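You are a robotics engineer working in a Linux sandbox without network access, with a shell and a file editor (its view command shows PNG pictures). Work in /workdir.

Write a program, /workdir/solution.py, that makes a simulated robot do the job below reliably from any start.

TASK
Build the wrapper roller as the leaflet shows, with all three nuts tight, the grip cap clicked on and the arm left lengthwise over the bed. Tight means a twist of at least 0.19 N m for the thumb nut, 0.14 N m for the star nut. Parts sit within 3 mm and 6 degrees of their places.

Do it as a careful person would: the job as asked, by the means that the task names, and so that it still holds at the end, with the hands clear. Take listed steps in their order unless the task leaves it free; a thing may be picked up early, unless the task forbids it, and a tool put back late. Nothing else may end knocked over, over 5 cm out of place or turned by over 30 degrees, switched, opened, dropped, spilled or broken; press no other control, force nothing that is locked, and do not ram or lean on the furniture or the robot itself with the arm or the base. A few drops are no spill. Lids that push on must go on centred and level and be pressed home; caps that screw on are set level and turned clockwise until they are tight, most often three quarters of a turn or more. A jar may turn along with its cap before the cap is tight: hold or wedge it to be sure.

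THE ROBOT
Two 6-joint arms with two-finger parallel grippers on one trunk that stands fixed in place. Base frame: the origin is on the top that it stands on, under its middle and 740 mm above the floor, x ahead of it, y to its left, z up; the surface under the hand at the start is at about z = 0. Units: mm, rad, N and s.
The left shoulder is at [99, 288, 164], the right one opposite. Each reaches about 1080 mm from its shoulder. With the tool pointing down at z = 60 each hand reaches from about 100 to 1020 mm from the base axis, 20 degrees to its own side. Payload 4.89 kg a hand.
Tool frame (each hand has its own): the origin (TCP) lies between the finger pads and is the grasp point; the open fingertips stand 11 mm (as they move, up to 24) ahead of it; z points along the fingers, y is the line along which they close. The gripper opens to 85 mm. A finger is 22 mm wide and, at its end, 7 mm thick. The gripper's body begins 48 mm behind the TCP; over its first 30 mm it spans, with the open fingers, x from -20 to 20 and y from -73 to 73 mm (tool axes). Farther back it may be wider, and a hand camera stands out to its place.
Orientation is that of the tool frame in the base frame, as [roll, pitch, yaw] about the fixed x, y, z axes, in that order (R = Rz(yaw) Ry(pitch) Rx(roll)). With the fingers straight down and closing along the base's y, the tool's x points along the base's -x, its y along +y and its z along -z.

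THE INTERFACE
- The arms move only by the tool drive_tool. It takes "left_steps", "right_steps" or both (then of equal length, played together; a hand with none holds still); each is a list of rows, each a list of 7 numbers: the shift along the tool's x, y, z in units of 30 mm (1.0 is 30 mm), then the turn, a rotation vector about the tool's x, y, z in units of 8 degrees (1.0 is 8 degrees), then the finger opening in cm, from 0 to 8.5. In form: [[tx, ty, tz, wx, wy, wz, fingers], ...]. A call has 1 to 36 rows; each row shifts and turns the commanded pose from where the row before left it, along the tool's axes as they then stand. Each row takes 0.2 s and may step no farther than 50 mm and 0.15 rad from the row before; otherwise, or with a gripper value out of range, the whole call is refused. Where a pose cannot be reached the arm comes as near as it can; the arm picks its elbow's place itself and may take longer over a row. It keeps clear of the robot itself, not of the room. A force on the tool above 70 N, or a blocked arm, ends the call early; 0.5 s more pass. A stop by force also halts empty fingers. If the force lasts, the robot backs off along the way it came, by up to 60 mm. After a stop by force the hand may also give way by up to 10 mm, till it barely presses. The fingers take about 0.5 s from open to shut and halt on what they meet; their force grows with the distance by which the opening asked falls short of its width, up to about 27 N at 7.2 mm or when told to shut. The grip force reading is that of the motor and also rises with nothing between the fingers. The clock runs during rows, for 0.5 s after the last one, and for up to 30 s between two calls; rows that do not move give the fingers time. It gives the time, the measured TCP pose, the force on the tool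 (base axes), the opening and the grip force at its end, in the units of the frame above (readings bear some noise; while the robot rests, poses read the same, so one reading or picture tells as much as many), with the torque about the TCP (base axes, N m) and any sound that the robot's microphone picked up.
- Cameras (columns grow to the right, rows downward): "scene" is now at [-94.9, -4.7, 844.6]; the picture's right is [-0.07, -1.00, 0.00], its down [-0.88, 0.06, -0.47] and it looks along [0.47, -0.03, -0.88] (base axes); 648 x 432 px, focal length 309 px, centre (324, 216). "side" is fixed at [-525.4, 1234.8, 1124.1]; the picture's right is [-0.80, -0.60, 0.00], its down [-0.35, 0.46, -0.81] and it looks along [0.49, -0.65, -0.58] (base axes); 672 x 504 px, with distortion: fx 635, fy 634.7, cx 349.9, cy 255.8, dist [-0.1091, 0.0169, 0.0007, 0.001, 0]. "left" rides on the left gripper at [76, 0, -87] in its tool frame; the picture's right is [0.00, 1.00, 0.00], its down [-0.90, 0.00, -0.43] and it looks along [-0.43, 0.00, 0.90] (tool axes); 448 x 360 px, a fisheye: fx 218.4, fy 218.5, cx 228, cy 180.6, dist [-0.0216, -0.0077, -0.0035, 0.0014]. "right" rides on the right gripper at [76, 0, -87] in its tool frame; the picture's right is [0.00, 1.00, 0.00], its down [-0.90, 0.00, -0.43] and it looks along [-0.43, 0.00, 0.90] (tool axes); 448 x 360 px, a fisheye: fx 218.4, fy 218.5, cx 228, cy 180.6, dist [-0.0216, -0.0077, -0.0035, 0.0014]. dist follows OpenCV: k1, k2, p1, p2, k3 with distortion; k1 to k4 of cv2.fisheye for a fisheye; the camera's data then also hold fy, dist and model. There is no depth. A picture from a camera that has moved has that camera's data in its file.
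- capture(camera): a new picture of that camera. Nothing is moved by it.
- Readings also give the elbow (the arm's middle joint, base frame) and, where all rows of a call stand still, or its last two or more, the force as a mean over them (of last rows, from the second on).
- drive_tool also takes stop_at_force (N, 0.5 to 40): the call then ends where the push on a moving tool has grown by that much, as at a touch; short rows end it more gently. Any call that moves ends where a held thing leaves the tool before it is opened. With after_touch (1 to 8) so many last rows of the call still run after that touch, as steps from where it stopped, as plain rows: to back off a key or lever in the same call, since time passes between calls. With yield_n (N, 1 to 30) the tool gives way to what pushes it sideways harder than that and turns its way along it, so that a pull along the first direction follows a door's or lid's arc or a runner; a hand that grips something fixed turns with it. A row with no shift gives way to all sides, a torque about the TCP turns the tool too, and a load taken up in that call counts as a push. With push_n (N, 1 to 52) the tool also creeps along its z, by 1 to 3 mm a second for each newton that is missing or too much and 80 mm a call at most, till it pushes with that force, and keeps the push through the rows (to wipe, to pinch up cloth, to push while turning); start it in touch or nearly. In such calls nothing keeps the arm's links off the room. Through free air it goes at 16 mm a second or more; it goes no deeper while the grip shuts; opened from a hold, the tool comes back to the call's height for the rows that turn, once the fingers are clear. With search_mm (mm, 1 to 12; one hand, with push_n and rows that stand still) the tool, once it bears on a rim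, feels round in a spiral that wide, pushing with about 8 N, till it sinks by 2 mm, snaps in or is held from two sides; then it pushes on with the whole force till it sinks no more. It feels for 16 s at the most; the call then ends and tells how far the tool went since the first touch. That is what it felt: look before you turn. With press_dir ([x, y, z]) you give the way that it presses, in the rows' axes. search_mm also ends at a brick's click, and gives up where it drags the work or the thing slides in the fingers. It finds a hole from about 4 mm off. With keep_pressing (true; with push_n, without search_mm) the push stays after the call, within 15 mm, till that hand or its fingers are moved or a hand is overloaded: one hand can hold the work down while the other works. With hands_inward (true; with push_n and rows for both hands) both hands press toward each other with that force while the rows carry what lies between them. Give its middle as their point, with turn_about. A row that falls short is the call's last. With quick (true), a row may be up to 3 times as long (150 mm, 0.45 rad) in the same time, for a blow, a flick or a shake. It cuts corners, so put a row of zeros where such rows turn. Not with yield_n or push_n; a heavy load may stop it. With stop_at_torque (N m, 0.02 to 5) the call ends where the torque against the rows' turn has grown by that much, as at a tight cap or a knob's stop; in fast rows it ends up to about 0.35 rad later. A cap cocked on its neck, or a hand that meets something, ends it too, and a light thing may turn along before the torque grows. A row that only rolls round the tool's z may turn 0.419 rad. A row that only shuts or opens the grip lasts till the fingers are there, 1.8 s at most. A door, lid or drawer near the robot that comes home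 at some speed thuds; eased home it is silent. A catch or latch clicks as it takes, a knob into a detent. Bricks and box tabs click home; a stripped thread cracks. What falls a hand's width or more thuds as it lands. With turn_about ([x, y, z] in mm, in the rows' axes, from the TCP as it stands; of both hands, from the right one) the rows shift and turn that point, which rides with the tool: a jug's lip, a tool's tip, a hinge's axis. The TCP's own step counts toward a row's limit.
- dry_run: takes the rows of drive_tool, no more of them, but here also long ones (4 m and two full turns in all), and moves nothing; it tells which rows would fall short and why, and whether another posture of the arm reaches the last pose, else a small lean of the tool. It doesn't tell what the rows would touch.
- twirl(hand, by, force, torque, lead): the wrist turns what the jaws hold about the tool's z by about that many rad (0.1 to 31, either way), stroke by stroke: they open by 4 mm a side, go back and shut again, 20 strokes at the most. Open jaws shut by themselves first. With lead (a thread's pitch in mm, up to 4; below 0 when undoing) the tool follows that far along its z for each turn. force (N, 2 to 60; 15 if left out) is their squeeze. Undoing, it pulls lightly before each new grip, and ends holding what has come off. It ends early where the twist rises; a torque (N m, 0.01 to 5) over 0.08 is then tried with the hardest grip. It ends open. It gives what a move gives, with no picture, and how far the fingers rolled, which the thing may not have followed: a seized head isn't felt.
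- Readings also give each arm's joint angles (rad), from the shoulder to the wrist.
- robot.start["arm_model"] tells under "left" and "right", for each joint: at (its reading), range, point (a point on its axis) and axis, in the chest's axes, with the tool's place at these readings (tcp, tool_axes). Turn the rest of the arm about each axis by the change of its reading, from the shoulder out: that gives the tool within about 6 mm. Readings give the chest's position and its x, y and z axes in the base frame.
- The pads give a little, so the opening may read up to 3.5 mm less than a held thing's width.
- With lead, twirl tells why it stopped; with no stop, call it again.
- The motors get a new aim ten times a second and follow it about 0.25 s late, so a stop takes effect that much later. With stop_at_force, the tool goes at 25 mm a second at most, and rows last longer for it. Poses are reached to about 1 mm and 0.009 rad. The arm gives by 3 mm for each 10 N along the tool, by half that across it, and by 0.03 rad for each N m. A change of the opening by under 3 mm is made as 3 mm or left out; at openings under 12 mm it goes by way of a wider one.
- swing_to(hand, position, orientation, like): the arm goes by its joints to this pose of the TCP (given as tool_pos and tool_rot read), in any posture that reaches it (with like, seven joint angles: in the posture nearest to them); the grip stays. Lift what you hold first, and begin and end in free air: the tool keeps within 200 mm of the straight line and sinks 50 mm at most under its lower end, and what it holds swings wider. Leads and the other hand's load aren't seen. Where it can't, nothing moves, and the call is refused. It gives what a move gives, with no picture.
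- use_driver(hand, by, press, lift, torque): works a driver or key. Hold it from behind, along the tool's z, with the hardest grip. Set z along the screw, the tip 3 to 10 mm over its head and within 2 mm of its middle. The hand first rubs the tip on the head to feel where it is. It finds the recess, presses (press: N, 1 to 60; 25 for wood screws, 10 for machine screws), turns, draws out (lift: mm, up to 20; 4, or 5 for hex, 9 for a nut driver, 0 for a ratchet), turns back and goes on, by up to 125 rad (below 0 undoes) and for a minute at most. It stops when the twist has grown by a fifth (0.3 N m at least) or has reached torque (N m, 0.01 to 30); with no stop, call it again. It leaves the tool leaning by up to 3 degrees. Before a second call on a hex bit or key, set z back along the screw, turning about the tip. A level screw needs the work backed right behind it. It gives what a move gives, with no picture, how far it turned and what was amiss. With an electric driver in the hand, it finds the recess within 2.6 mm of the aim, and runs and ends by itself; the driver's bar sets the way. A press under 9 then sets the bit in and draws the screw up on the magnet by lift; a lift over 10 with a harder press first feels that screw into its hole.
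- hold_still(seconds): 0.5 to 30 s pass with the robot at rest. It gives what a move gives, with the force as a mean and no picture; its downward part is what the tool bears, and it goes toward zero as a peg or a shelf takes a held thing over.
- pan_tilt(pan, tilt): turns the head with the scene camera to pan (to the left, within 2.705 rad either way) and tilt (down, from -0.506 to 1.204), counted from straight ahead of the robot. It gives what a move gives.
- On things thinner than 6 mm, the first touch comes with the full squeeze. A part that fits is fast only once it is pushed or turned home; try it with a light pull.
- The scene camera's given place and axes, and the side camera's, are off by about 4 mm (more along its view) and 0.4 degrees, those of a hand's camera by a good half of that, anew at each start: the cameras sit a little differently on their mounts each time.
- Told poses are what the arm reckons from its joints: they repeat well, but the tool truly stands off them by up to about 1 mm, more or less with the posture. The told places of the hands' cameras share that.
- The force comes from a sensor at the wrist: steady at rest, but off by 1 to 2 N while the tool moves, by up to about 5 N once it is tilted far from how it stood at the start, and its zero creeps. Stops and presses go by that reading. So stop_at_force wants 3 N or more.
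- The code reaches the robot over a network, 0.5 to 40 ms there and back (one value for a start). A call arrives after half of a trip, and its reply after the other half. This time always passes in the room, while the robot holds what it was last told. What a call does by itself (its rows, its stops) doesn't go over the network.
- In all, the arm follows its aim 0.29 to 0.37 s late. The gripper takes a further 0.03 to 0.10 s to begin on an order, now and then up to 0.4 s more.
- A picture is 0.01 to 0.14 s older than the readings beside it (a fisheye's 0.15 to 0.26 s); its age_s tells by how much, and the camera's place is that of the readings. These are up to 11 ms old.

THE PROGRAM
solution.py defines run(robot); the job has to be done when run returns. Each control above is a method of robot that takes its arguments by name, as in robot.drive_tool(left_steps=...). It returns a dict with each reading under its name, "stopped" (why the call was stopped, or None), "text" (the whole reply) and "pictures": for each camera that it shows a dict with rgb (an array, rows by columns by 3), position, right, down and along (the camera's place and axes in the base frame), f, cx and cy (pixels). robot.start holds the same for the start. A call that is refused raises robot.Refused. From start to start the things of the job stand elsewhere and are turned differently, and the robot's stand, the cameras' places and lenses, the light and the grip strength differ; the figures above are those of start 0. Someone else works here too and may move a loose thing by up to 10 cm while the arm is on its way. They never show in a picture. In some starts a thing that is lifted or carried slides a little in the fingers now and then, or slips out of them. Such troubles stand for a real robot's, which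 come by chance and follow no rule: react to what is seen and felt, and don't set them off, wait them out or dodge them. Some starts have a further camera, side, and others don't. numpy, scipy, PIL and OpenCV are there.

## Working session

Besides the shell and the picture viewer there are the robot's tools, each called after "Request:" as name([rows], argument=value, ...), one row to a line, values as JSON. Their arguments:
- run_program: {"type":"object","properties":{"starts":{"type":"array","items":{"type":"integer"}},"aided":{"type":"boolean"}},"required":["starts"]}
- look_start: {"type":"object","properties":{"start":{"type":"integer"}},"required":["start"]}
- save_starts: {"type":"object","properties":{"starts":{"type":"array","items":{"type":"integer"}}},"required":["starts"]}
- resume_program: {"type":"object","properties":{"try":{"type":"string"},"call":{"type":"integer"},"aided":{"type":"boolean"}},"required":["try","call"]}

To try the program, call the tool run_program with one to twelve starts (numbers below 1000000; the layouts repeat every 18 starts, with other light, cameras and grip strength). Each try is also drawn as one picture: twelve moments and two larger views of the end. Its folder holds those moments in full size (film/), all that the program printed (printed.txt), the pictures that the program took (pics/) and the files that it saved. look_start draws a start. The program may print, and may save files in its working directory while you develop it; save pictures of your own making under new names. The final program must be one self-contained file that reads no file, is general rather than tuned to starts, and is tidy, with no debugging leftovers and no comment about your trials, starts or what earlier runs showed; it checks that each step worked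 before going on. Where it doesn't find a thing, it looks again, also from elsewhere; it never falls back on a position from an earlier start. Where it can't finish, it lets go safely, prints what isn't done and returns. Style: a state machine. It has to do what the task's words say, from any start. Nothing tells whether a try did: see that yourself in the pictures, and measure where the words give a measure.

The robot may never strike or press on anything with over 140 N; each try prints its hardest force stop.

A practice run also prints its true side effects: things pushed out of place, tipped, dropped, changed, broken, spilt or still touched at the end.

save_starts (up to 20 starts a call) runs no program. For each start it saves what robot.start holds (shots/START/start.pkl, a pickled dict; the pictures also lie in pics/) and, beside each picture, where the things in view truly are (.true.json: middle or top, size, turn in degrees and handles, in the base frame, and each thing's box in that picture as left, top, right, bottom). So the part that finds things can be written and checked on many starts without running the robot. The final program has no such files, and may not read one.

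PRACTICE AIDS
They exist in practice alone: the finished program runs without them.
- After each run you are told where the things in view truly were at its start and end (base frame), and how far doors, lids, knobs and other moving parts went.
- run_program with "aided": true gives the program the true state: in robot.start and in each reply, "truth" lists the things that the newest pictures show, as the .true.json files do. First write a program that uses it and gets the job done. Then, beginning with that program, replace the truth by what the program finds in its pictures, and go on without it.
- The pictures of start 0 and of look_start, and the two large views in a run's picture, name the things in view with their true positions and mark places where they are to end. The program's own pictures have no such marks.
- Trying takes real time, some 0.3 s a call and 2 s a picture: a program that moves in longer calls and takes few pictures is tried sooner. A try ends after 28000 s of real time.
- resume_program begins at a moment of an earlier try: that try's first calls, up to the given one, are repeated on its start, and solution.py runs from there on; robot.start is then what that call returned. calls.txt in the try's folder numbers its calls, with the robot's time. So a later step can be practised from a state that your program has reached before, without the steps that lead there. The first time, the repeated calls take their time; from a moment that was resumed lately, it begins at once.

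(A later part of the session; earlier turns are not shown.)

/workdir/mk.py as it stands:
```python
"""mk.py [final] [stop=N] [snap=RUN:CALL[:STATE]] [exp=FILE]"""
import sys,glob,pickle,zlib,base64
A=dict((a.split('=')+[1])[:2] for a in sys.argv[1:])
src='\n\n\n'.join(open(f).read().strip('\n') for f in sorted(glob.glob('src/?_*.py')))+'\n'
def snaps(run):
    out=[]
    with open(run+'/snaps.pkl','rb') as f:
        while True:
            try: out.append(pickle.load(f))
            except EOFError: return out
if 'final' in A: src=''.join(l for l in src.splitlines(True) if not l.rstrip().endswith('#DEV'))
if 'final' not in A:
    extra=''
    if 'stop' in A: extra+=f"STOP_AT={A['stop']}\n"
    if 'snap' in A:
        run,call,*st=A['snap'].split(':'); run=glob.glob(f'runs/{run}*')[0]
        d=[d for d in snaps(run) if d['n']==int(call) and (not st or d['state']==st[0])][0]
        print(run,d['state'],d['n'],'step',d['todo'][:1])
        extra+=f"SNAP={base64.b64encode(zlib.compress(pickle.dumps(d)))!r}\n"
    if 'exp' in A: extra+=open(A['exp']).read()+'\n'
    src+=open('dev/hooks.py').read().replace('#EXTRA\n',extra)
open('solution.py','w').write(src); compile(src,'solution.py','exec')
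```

```bash
cd /workdir; python3 mk.py final; wc solution.py; sed -n 1,620p solution.py
```

```text
  2116  12990 105597 solution.py
"""Builds the wrapper roller with a two-armed robot.

The program is a state machine (class Assembly). It surveys the table with the hand cameras,
calibrates them on the swing arm, and then takes each part through FIND, PICK, CARRY, INSERT,
FASTEN and VERIFY, in the order of the leaflet. Things are located by laying the edges of
measured models on the pictures. Units: mm, rad, N. A pose is a 4 x 4 matrix in the base frame.
"""
import copy
import enum
import functools
import itertools
import math
from dataclasses import dataclass, field

import cv2
import numpy as np
from scipy.ndimage import gaussian_filter1d
from scipy.spatial.distance import cdist
from scipy.spatial.transform import Rotation

DEG = math.pi / 180
SIDES = ("left", "right")


class Setback(Exception):
    """Something did not go as planned."""


# ---------------------------------------------------------------------------------------------
# Poses
# ---------------------------------------------------------------------------------------------

def shift(x=0.0, y=0.0, z=0.0):
    pose = np.eye(4)
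    pose[:3, 3] = x, y, z
    return pose


def turn(x=0.0, y=0.0, z=0.0):
    pose = np.eye(4)
    pose[:3, :3] = cv2.Rodrigues(np.array([x, y, z], float))[0]
    return pose


def place(x, y, z=0.0, yaw=0.0):
    return shift(x, y, z) @ turn(z=yaw)


def inverse(pose):
    return np.linalg.inv(pose)


def apply(pose, points):
    return np.asarray(points, float) @ pose[:3, :3].T + pose[:3, 3]


def raised(pose, height):
    return shift(z=height) @ pose


def rotation_of(pose):
    return Rotation.from_matrix(pose[:3, :3]).as_rotvec()


def yaw_of(pose):
    return math.atan2(pose[1, 0], pose[0, 0])


def tilt_of(pose):
    return math.acos(np.clip(pose[2, 2], -1, 1))


def wrap(angle):
    return (angle + math.pi) % (2 * math.pi) - math.pi


def apart(a, b):
    """Distance between two poses, seen from above."""
    return float(np.hypot(*(a[:2, 3] - b[:2, 3])))


# ---------------------------------------------------------------------------------------------
# Shapes
# ---------------------------------------------------------------------------------------------

def spread(low, high, step):
    count = max(2, int((high - low) / step))
    return low + (high - low) * (np.arange(count) + 0.5) / count


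class Box:
    """A box along the axes of its frame."""

    def __init__(self, xs, ys, zs):
        self.low, self.high = np.sort(np.array([xs, ys, zs], float), axis=1).T

    def edges(self, eye, step):
        for a in range(3):
            b, c = (a + 1) % 3, (a + 2) % 3
            along = spread(self.low[a], self.high[a], step)
            for side_b, side_c in itertools.product((self.low, self.high), repeat=2):
                points = np.empty((len(along), 3))
                points[:, a], points[:, b], points[:, c] = along, side_b[b], side_c[c]
                yield points, np.tile(np.eye(3)[a], (len(along), 1))

    def hides(self, points, eye):
        way = eye - points + 1e-9
        a, b = (self.low + 0.02 - points) / way, (self.high - 0.02 - points) / way
        enter, leave = np.minimum(a, b).max(1), np.maximum(a, b).min(1)
        return (enter < leave) & (leave > 0) & (enter < 1)

    def distance(self, points):
        out = np.maximum(self.low - points, points - self.high)
        return np.linalg.norm(np.maximum(out, 0), axis=1) + np.minimum(out.max(1), 0)


class Cylinder:
    """A cylinder along the z axis of its frame, with or without a bore."""

    def __init__(self, radius, zs, at=(0, 0), bore=0.0):
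        self.radius, (self.low, self.high), self.bore = radius, zs, bore
        self.at = np.array(at, float)

    def ring(self, radius, z, step):
        a = np.linspace(0, 2 * math.pi, max(16, int(2 * math.pi * radius / step)), endpoint=False)
        points = np.c_[self.at + radius * np.c_[np.cos(a), np.sin(a)], np.full(len(a), z)]
        return points, np.c_[-np.sin(a), np.cos(a), 0 * a]

    def mouth(self, eye, step):
        return self.ring(self.bore, self.high if eye[2] > self.low else self.low, step)

    def edges(self, eye, step):
        yield self.ring(self.radius, self.low, step)
        yield self.ring(self.radius, self.high, step)
        if self.bore:
            yield self.mouth(eye, step)
        to_eye = eye[:2] - self.at
        heading = math.atan2(to_eye[1], to_eye[0])
        half = math.acos(min(1.0, self.radius / (np.hypot(*to_eye) + 1e-9)))
        z = spread(self.low, self.high, step)
        for a in (heading - half, heading + half):
            foot = self.at + self.radius * np.array([math.cos(a), math.sin(a)])
            yield np.c_[np.tile(foot, (len(z), 1)), z], np.tile([0.0, 0.0, 1.0], (len(z), 1))

    def hides(self, points, eye):
        way, out = eye - points + 1e-9, points[:, :2] - self.at
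        a, b = (way[:, :2] ** 2).sum(1), (out * way[:, :2]).sum(1)
        room = b * b - a * ((out ** 2).sum(1) - (self.radius - 0.02) ** 2)
        root = np.sqrt(np.maximum(room, 0))
        low, high = [(z - points[:, 2]) / way[:, 2] for z in (self.low + 0.02, self.high - 0.02)]
        enter = np.maximum((-b - root) / a, np.minimum(low, high))
        leave = np.minimum((-b + root) / a, np.maximum(low, high))
        return (room > 0) & (enter < leave) & (leave > 0) & (enter < 1)

    def distance(self, points):
        out = np.c_[np.linalg.norm(points[:, :2] - self.at, axis=1) - self.radius,
                    np.maximum(self.low - points[:, 2], points[:, 2] - self.high)]
        return np.linalg.norm(np.maximum(out, 0), axis=1) + np.minimum(out.max(1), 0)


class Hole(Cylinder):
    """A hole through another solid: only its mouth shows."""

    def __init__(self, radius, zs, at=(0, 0)):
        super().__init__(0.0, zs, at, bore=radius)

    def edges(self, eye, step):
        yield self.mouth(eye, step)

    def hides(self, points, eye):
        return np.zeros(len(points), bool)


class Star(Cylinder):
    """A cylinder with six lobes, one of them on the x axis."""

    def __init__(self, radius, zs, lobe, bore):
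        super().__init__(radius - lobe, zs, bore=bore)
        self.lobe = lobe

    def edges(self, eye, step):
        a = np.linspace(0, 2 * math.pi, max(36, int(7 * self.radius / step)), endpoint=False)
        rim = (self.radius + self.lobe * (1 + np.cos(6 * a))) * np.exp(1j * a)
        way = np.roll(rim, -1) - np.roll(rim, 1)
        way /= abs(way)
        z = self.high if eye[2] > self.low else self.low
        yield np.c_[rim.real, rim.imag, np.full(len(a), z)], np.c_[way.real, way.imag, 0 * a]
        yield self.mouth(eye, step)

    def distance(self, points):
        return super().distance(points) - self.lobe


class Balls:
    """Balls, as rows of x, y, z and radius; only to keep clear of."""

    def __init__(self, balls):
        self.balls = balls

    def distance(self, points):
        return (cdist(points, self.balls[:, :3]) - self.balls[:, 3]).min(1)


class Shape:
    """A rigid group of solids, kept as pairs of a frame and the solids that lie in it."""

    def __init__(self, *solids, groups=()):
        self.groups = ([(np.eye(4), solids)] if solids else []) + list(groups)

    def __add__(self, other):
        return Shape(groups=self.groups + other.groups)

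    def at(self, pose):
        return Shape(groups=[(pose @ frame, solids) for frame, solids in self.groups])

    def hides(self, points, eye):
        hidden = np.zeros(len(points), bool)
        for frame, solids in self.groups:
            back = inverse(frame)
            local, local_eye = apply(back, points), apply(back, eye)
            for solid in solids:
                hidden |= solid.hides(local, local_eye)
        return hidden

    def distance(self, points):
        nearest = np.full(len(points), np.inf)
        for frame, solids in self.groups:
            local = apply(inverse(frame), points)
            for solid in solids:
                nearest = np.minimum(nearest, solid.distance(local))
        return nearest

    def edges(self, eye, step):
        """Points on all edges, their directions, and the number of the edge of each."""
        points, ways = [], []
        for frame, solids in self.groups:
            local_eye = apply(inverse(frame), eye)
            for solid in solids:
                for on, way in solid.edges(local_eye, step):
                    points.append(apply(frame, on))
                    ways.append(way @ frame[:3, :3].T)
        numbers = np.repeat(np.arange(len(points)), [len(on) for on in points])
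        return np.vstack(points), np.vstack(ways), numbers

    def points(self, step=8.0):
        """Points all over the outside, as seen from above and from below."""
        return np.vstack([self.edges(np.array(eye), step)[0] for eye in ([1e3, 0, 1e3], [0, 1e3, -1e3])])


# ---------------------------------------------------------------------------------------------
# The parts. An upright part has its origin in the middle of its foot. The swing arm has its
# origin under the hub, x toward the handle post and y toward the rear bar. The bed has its
# origin on the table under the pivot stud, and x along its length.
# ---------------------------------------------------------------------------------------------

BED_TOP, BED_LENGTH, BED_WIDTH = 10.0, 380.0, 150.0
PIVOT_INSET, PIVOT_SHOULDER, PIVOT_TOP = 35.0, 48.3, 61.0
FORKS, FORK_TOP, POCKET_FLOOR = (52.1, 238.1), 29.5, 3.0
PIN_Y, STUD_TOP = 22.0, 48.7
MIDDLE, BAR_Y, BAR_TOP, WIPER_PIN_TOP = 145.1, 31.0, 13.0, 26.4
POST, BOSS_TOP, HANDLE_FOOT, POST_SHOULDER, POST_TOP = 290.1, 12.5, 14.0, 97.4, 107.0
HUB_TOP = 21.5


def swing_arm():
    solids = [Cylinder(14.8, (0, HUB_TOP), bore=6.6),
              Box((12, FORKS[0] - 9), (-9, 9), (0, 6)),
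              Box((FORKS[1] + 9, POST - 13), (-9, 9), (0, 6)),
              Box((FORKS[0] + 7.4, FORKS[1] - 7.4), (BAR_Y - 6.7, BAR_Y + 6.9), (0, BAR_TOP)),
              Cylinder(16.9, (0, BOSS_TOP), (POST, 0)),
              Cylinder(6, (BOSS_TOP - 2, POST_SHOULDER), (POST, 0)),
              Cylinder(3, (POST_SHOULDER - 2, POST_TOP), (POST, 0))]
    for x, side in itertools.product(FORKS, (-1, 1)):
        solids += [Box((x - 7, x + 7), (11.7 * side, 31.7 * side), (0, FORK_TOP)),
                   Box((x + 7.3 * side, x + 10.3 * side), (-16, 16), (0, 6)),
                   Cylinder(2.6, (FORK_TOP - 2, STUD_TOP if side > 0 else 37.5), (x, PIN_Y * side))]
    solids += [Cylinder(2.9, (BAR_TOP - 2, WIPER_PIN_TOP), (MIDDLE + x, BAR_Y)) for x in (-40, 40)]
    return Shape(*solids)


UP, SIDE, EDGE, OVER = (0, 0, 1), (1, 0, 0), (0, 1, 0), (0, 0, -1)    # directions in a part
ASKEW = (0.66, 0, 0.75)            # of a nut that lies on the rims of its hub and its wheel


@dataclass(eq=False)
class Kind:
    """A kind of part: what it looks like and how it may lie."""
    name: str
    shape: Shape
    colour: str
    fold: int                      # it looks alike this many times in a turn about z; 0 if round
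    flips: bool = False            # whether it looks alike upside down
    ups: tuple = (UP,)             # which of its directions may point up after a fall
    stand: Box = None              # what it lies on at first
    hull: np.ndarray = field(init=False)

    def __post_init__(self):
        self.hull = self.shape.points()

    def middle(self):
        return (self.hull.min(0) + self.hull.max(0)) / 2

    def rest(self, up=UP):
        """Its pose on the table when one of its directions points up."""
        axis = np.cross(up, UP) if any(up[:2]) else np.array(EDGE)
        pose = turn(*math.acos(up[2]) * axis / np.linalg.norm(axis))
        return raised(pose, -apply(pose, self.hull)[:, 2].min())

    def first_rest(self):
        return shift(z=-self.stand.low[2]) if self.stand else self.rest()

    def spun(self, *turns):
        """A turn about its middle."""
        return shift(*self.middle()) @ turn(*turns) @ shift(*-self.middle())

    def likenesses(self):
        """The turns about its z axis after which it looks alike."""
        return [turn(z=yaw * DEG) for yaw in np.arange(0, 360, 360 / (self.fold or 24))]


PLATE = Shape(Box((-PIVOT_INSET, BED_LENGTH - PIVOT_INSET), (-BED_WIDTH / 2, BED_WIDTH / 2),
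                  (0, BED_TOP)))
PIVOT = Shape(Cylinder(5.9, (BED_TOP - 2, PIVOT_SHOULDER)), Cylinder(3.8, (46, PIVOT_TOP)))
LEAFLET = Shape(Box((0, 2), (-210, 210), (0, 303))).at(turn(y=30 * DEG))
BEHIND_LEAFLET = Shape(Box((30, 215), (-215, 215), (0, 50)), Box((215, 400), (-1500, 1500), (0, 900)))
NEIGHBOURS = Shape(                # the work places on both sides: x from the leaflet, y from the bed's middle
    Box((-340, 300), (555, 1500), (0, 60)), Box((-30, 300), (730, 1500), (0, 290)),
    Box((-480, 300), (-1500, -690), (0, 130)))
KINDS = {kind.name: kind for kind in (
    Kind("swing arm", swing_arm(), "red", 1, stand=Box((40, 247), (-41, 41), (-12, 0))),
    Kind("collar", Shape(Cylinder(15.7, (0, 8), bore=6.5)), "yellow", 0, True, (UP, SIDE)),
    Kind("star nut", Shape(Star(14.7, (5, 17), 1.2, 4.1), Cylinder(8.6, (0, 6), bore=4.1)),
         "dark", 6, False, (UP, SIDE, OVER, ASKEW)),
    Kind("bearing block", Shape(Box((-7, 7), (-11, -6.5), (0, 26.5)), Box((-7, 7), (6.5, 11), (0, 26.5)),
                                Box((-7, 7), (-6.5, 6.5), (0, 4.6))), "green", 2, False, (UP, SIDE, EDGE, OVER)),
    Kind("wiper", Shape(Box((-64.8, 64.8), (-7, 7), (0, 26)), *[Hole(3.6, (0, 26), (x, 0)) for x in (-40, 40)]),
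         "blue", 2, True, (UP, EDGE)),
    Kind("drum", Shape(Cylinder(19.2, (-79.6, 79.6)), Cylinder(4.5, (-99, 99))).at(turn(y=90 * DEG)),
         "grey", 2, stand=Box((-61, 61), (-25, 25), (-27.3, -11))),
    Kind("cover", Shape(Box((-7.7, 7.7), (-32, 32), (0, 10)), *[Hole(3.4, (0, 10), (0, y)) for y in (-PIN_Y, PIN_Y)]),
         "dark", 2, True, (UP, SIDE)),
    Kind("thumb nut", Shape(Cylinder(12.8, (6, 15), bore=3.1), Cylinder(6, (0, 7), bore=3.1)),
         "grey", 0, False, (UP, SIDE, OVER, ASKEW)),
    Kind("grip", Shape(Cylinder(15.8, (0, 75), bore=6.5)), "brown", 0, True, (UP, SIDE)),
    Kind("cap", Shape(Cylinder(11.9, (0, 11.6)), Hole(4.3, (0, 0))), "red", 0, False, (UP, SIDE, OVER)),
)}
ARM = KINDS["swing arm"]


# ---------------------------------------------------------------------------------------------
# Pictures
# ---------------------------------------------------------------------------------------------

MOUNT = np.array([[0, -0.9026, -0.4305, 76], [1, 0, 0, 0], [0, -0.4305, 0.9026, -87], [0, 0, 0, 1]])
FULL_OPENING = 85.0
GLARE = 0.4                        # pixels by which a burnt-out patch grows over its true edge


def fingertip(opening):
    """How far the fingertips stand ahead of the TCP."""
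    return float(np.interp(opening, [0, 14, 24, 32, 40, 50, 60, 70, 85],
                           [24.4, 24.3, 23.9, 23.4, 22.4, 20.9, 18.7, 16.1, 11.0]))


def gripper_outline(opening):
    """What the gripper may hide from its own camera, in the tool frame."""
    tip, gap = fingertip(opening), opening / 2
    solids = [Box((-38, 38), (-38, 38), (-140, -60)), Box((-20, 20), (-45, 45), (-70, -48))]
    for side in (-1, 1):
        solids += [Box((-12.5, 12.5), (side * (gap - 1), side * (gap + 10)), (tip - 40, tip + 1.5)),
                   Box((-21, 21), (side * (gap - 1), side * (gap + 33)), (-70, tip - 34))]
    return Shape(*solids)


class View:
    """A picture of a hand's fisheye camera. `error` is how the camera sits off MOUNT."""

    def __init__(self, picture, tool, opening, error):
        self.picture, self.tool = picture, tool
        self.rgb = picture["rgb"].astype(np.float32)
        self.gripper = gripper_outline(opening).at(tool)
        self.hidden = Shape()
        self.focal = np.array([picture["f"], picture["fy"]])
        self.centre = np.array([picture["cx"], picture["cy"]])
        self.correct(error)

    def correct(self, error):
        self.pose = self.tool @ MOUNT @ error
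        self.eye = self.pose[:3, 3]
        self.cache = {}

    def behind(self, shape):
        """The same view, in which a shape hides what lies behind it."""
        view = copy.copy(self)
        view.hidden = self.hidden + shape
        return view

    def project(self, points):
        local = (points - self.eye) @ self.pose[:3, :3]
        off = np.hypot(local[..., 0], local[..., 1]) + 1e-9
        angle = np.arctan2(off, local[..., 2])
        angle = angle * np.polyval(np.r_[self.picture["dist"][::-1], 1], angle * angle)
        return self.centre + self.focal * local[..., :2] * (angle / off)[..., None]

    def slopes(self, points):
        """How pixels move as points move: n x 2 x 3."""
        here = self.project(points)
        return np.stack([(self.project(points + 0.1 * way) - here) / 0.1 for way in np.eye(3)], -1)

    def shows(self, points):
        pixels = self.project(points)
        inside = np.linalg.norm(pixels - self.centre, axis=1) < 212
        inside &= (pixels[:, 1] > 4) & (pixels[:, 1] < 330)
        return inside & ~(self.gripper + self.hidden).hides(points, self.eye)

    def sample(self, pixels, image=None, blend=cv2.INTER_LINEAR):
        pixels = pixels.astype(np.float32)
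        return cv2.remap(self.rgb if image is None else image, pixels[..., 0], pixels[..., 1], blend)

    def edge_field(self):
        if "edges" not in self.cache:
            self.cache["edges"] = cv2.GaussianBlur(edge_field(self.rgb), (0, 0), 0.7)
        return self.cache["edges"]

    def busy(self, ignored):
        """Two layers: how thickly edges lie around each pixel, and whether the pixel counts at all."""
        edges = cv2.GaussianBlur(np.linalg.norm(self.edge_field(), axis=2), (0, 0), 2.5)
        counts = np.zeros(edges.shape, np.float32)
        cv2.circle(counts, self.centre.astype(int), 212, 1, -1)
        for frame, solids in (self.gripper + ignored).groups:
            for solid in solids:
                corners = self.project(Shape(solid).at(frame).points(20))
                cv2.fillConvexPoly(counts, cv2.convexHull(corners.astype(np.int32)), 0)
        counts = cv2.erode(counts, np.ones((7, 7)))
        return np.dstack([np.clip((edges - 0.05) / 0.15, 0, 1) * counts, counts])

    def over_table(self, points):
        """The log of the colours at some points over the table's colour."""
        return np.log(self.sample(self.project(points)[None])[0] + 10) - table_plan(self)[3]

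    def plan(self, grid):
        """The picture laid on a level grid, and at which of its points a low thing would show."""
        shown = self.shows(grid[::3, ::3].reshape(-1, 3) + (0, 0, 7)).reshape(grid[::3, ::3].shape[:2])
        shown = cv2.erode(shown.astype(np.uint8), np.ones((3, 3), np.uint8))
        shown = cv2.resize(shown, grid.shape[1::-1], interpolation=cv2.INTER_NEAREST)
        return self.sample(self.project(grid)), shown > 0


def edge_field(rgb):
    """Edge normals as doubled angles; the length tends to 1 on a clear edge."""
    smooth = cv2.GaussianBlur(rgb, (0, 0), 0.7)
    gx = cv2.Sobel(smooth, cv2.CV_32F, 1, 0, scale=1 / 8)
    gy = cv2.Sobel(smooth, cv2.CV_32F, 0, 1, scale=1 / 8)
    xx, xy, yy = (gx * gx).sum(2), (gx * gy).sum(2), (gy * gy).sum(2)
    return np.dstack([xx - yy, 2 * xy]) / (xx + yy + 60)[..., None]


def level_grid(xs, ys, z):
    return np.stack(np.meshgrid(xs, ys, [z], indexing="ij"), -1)[:, :, 0].astype(float)


# ---------------------------------------------------------------------------------------------
# Laying a shape on pictures
# ---------------------------------------------------------------------------------------------

REACHES = (3, 2, 1.5, 1.2)         # pixels within which an edge is looked for, round by round


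@dataclass
class Fit:
    pose: np.ndarray
    quality: float                 # the share of the outline that lies on an edge of the pictures
    seen: float = 0.0              # the share of the outline that the best picture shows
    length: float = 0.0            # how much outline the pictures show in all
    weakest: float = 0.0           # the quality of those edges that face the way in which it is worst


def outline(view, shape, pose, region=None, density=1.0):
    """The edges of a shape that a view shows: points, directions, edge numbers, share shown."""
    placed = shape.at(pose)
    middle = pose[:3, 3] if region is None else region[0]
    step = 1.8 * np.linalg.norm(view.eye - middle) / view.focal[0] / density
    points, ways, numbers = placed.edges(view.eye, step)
    keep = np.ones(len(points), bool)
    if region is not None:
        keep = np.linalg.norm(points[:, :2] - middle[:2], axis=1) < region[1]
    keep[keep] = ~placed.hides(points[keep], view.eye)
    facing = max(1, keep.sum())
    keep[keep] = view.shows(points[keep])
    return points[keep], ways[keep], numbers[keep], keep.sum() / facing


def across(slopes, ways):
    """Normals of edges in the picture, and how far each edge is from being seen end on."""
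    along = np.einsum("nij,nj->ni", slopes, ways)
    length = np.linalg.norm(along, axis=1) + 1e-9
    broad = np.clip(2.5 * length / np.linalg.norm(slopes, axis=(1, 2)), 0, 1)
    return np.c_[along[:, 1], -along[:, 0]] / length[:, None], broad


def nearest_edges(view, pixels, normals, numbers, reach):
    """For each point, how far along its normal the picture's edge lies, and its contrast."""
    offsets = np.arange(-reach - 1, reach + 1.01, 0.25)
    strips = view.sample(pixels[:, None] + offsets[:, None] * normals[:, None], blend=cv2.INTER_CUBIC)
    slope = 4 * gaussian_filter1d(strips, 2.0, axis=1, order=1)
    joined = (numbers[1:] == numbers[:-1])[:, None, None]
    slope = (2 * slope + np.r_[np.where(joined, slope[1:], slope[:-1]), slope[-1:]]
             + np.r_[slope[:1], np.where(joined, slope[:-1], slope[1:])]) / 4
    size = np.linalg.norm(slope, axis=2)
    peaks = np.zeros(size.shape, bool)
    peaks[:, 4:-4] = (size[:, 4:-4] >= size[:, 3:-5]) & (size[:, 4:-4] > size[:, 5:-3])
    best = np.clip((size * peaks * np.exp(-0.5 * (offsets / reach) ** 2)).argmax(1), 1, len(offsets) - 2)
    rows = np.arange(len(best))
    before, top, after = (size[rows, best + k] for k in (-1, 0, 1))
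    between = np.clip(0.5 * (before - after) / (before - 2 * top + after - 1e-6), -1, 1)
    burnt = [np.clip((strips[rows, np.clip(best + k, 0, len(offsets) - 1)] - 240) / 12, 0, 1).mean(1) for k in (-7, 7)]
    return offsets[best] + 0.25 * between + GLARE * (burnt[1] - burnt[0]), top * peaks[rows, best]


def rough_fit(views, shape, guess, span, yaws=(0.0,), region=None, about=None):
    """The best of a grid of level shifts within `span` and of turns about the vertical."""
    about = guess[:3, 3] if about is None else about
    pixel = min(np.linalg.norm(view.eye - (region or [about])[0]) / view.focal[0] for view in views)
    steps = np.linspace(-span, span, 2 * min(int(span / pixel) + 1, 16) + 1)
    moves = np.stack(np.meshgrid(steps, steps), -1).reshape(-1, 2)
    best = (-np.inf, guess)
    for yaw in yaws:
        pose = shift(*about) @ turn(z=yaw) @ shift(*-about) @ guess
        total, count = np.zeros(len(moves)), 8.0
        for view in views:
            points, ways, _, _ = outline(view, shape, pose, region, density=0.6)
            if len(points) < 5:
                continue
            slopes = view.slopes(points)
            normals, broad = across(slopes, ways)
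            doubled = np.c_[normals[:, 0] ** 2 - normals[:, 1] ** 2, 2 * normals[:, 0] * normals[:, 1]]
            pixels = view.project(points) + np.einsum("nij,mj->mni", slopes[:, :, :2], moves)
            total += np.einsum("mnk,nk->m", view.sample(pixels, view.edge_field()), doubled * broad[:, None])
            count += broad.sum()
        if total.max() / count > best[0]:
            best = (total.max() / count, shift(*moves[total.argmax()]) @ pose)
    return best[1], best[0]


def twist_columns(gradient, points, frame):
    """How residuals change as the points shift along and turn about the axes of a frame."""
    local = gradient @ frame[:3, :3]
    return np.c_[local, np.cross(apply(inverse(frame), points), local)]


def twist(six):
    return shift(*six[:3]) @ turn(*six[3:])


def fine_fit(views, shape, guess, doubt, frame=None, region=None, mount=None, reaches=REACHES):
    """Refines a pose by least squares. `doubt` bounds the three shifts and three turns, along the
    axes of `frame`. With `mount`, the error of the views' camera, that is refined and given too."""
    frame = guess if frame is None else frame
    doubt = np.r_[doubt, [3, 3, 3, 0.01, 0.01, 0.01] if mount is not None else []]
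    prior = 1 / np.maximum(doubt, 1e-6) ** 2
    moved, pose = np.zeros(len(doubt)), guess
    for reach in reaches:
        rows, misses, weights, contrasts, seen = [], [], [], [], 0.0
        for view in views:
            points, ways, numbers, share = outline(view, shape, pose, region)
            if len(points) < 5:
                continue
            seen = max(seen, share)
            slopes = view.slopes(points)
            normals, broad = across(slopes, ways)
            miss, contrast = nearest_edges(view, view.project(points), normals, numbers, reach)
            gradient = np.einsum("ni,nij->nj", normals, slopes)
            columns = [twist_columns(gradient, points, frame @ shift(*moved[:3]))]
            if mount is not None:
                columns.append(-twist_columns(gradient, points, view.pose))
            rows.append(np.hstack(columns))
            misses.append(miss)
            contrasts.append(contrast)
            weights.append(broad)
        if not rows:
            return Fit(guess, 0.0) if mount is None else (Fit(guess, 0.0), mount)
        rows, misses, contrasts, broad = map(np.concatenate, (rows, misses, contrasts, weights))
        change = np.zeros(len(doubt))
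        for _ in range(10):
            rest = misses - rows @ change
            weight = broad * np.clip((contrasts - 4) / 16, 0, 1) / (1 + (rest / (0.1 + 0.2 * reach)) ** 2)
            change = np.linalg.solve(rows.T @ (rows * weight[:, None]) + np.diag(prior),
                                     rows.T @ (weight * misses) - prior * moved)
        moved += change
        pose = frame @ twist(moved[:6]) @ inverse(frame) @ guess
        if mount is not None:
            for view in views:
                view.correct(mount @ twist(moved[6:]))
    on_edge = np.clip((contrasts - 3) / 6, 0, 1) * np.exp(-0.5 * (rest / 0.6) ** 2)
    facing = rows[:, :2] / (np.linalg.norm(rows[:, :2], axis=1, keepdims=True) + 1e-9)
    shares = (facing @ [np.cos(np.arange(12) * 15 * DEG), np.sin(np.arange(12) * 15 * DEG)]) ** 2 * broad[:, None]
    fit = Fit(pose, float((on_edge * broad).sum() / (broad.sum() + 4)), float(seen), broad.sum(),
              (on_edge @ shares / (shares.sum(0) + 2)).min())
    return fit if mount is None else (fit, mount @ twist(moved[6:]))


# ---------------------------------------------------------------------------------------------
# Finding things
# ---------------------------------------------------------------------------------------------

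PLAN_STEP = 1.5


def colour_masks(ratio):
    """Sorts pixels by their colour; `ratio` is the log of a pixel over the table's colour."""
    light = ratio.mean(-1)
    warm, gold = ratio[..., 0] - ratio[..., 1], ratio[..., 1] - ratio[..., 2]
    plain = np.hypot(warm, gold) < 0.16
    return {"red": (warm > 0.33) & (gold < 0.35 * warm),
            "brown": (warm > 0.15) & (gold > 0.08) & (gold > 0.3 * warm) & (gold < 1.7 * warm),
            "yellow": (gold > 0.1) & (warm > -0.1) & (gold > 1.3 * warm),
            "green": (warm < -0.2) & (gold > 0.05),
            "blue": (warm < -0.15) & (gold < -0.2),
            "dark": (light < -0.2) & plain,
            "bright": (light > 0.17) & plain,
```

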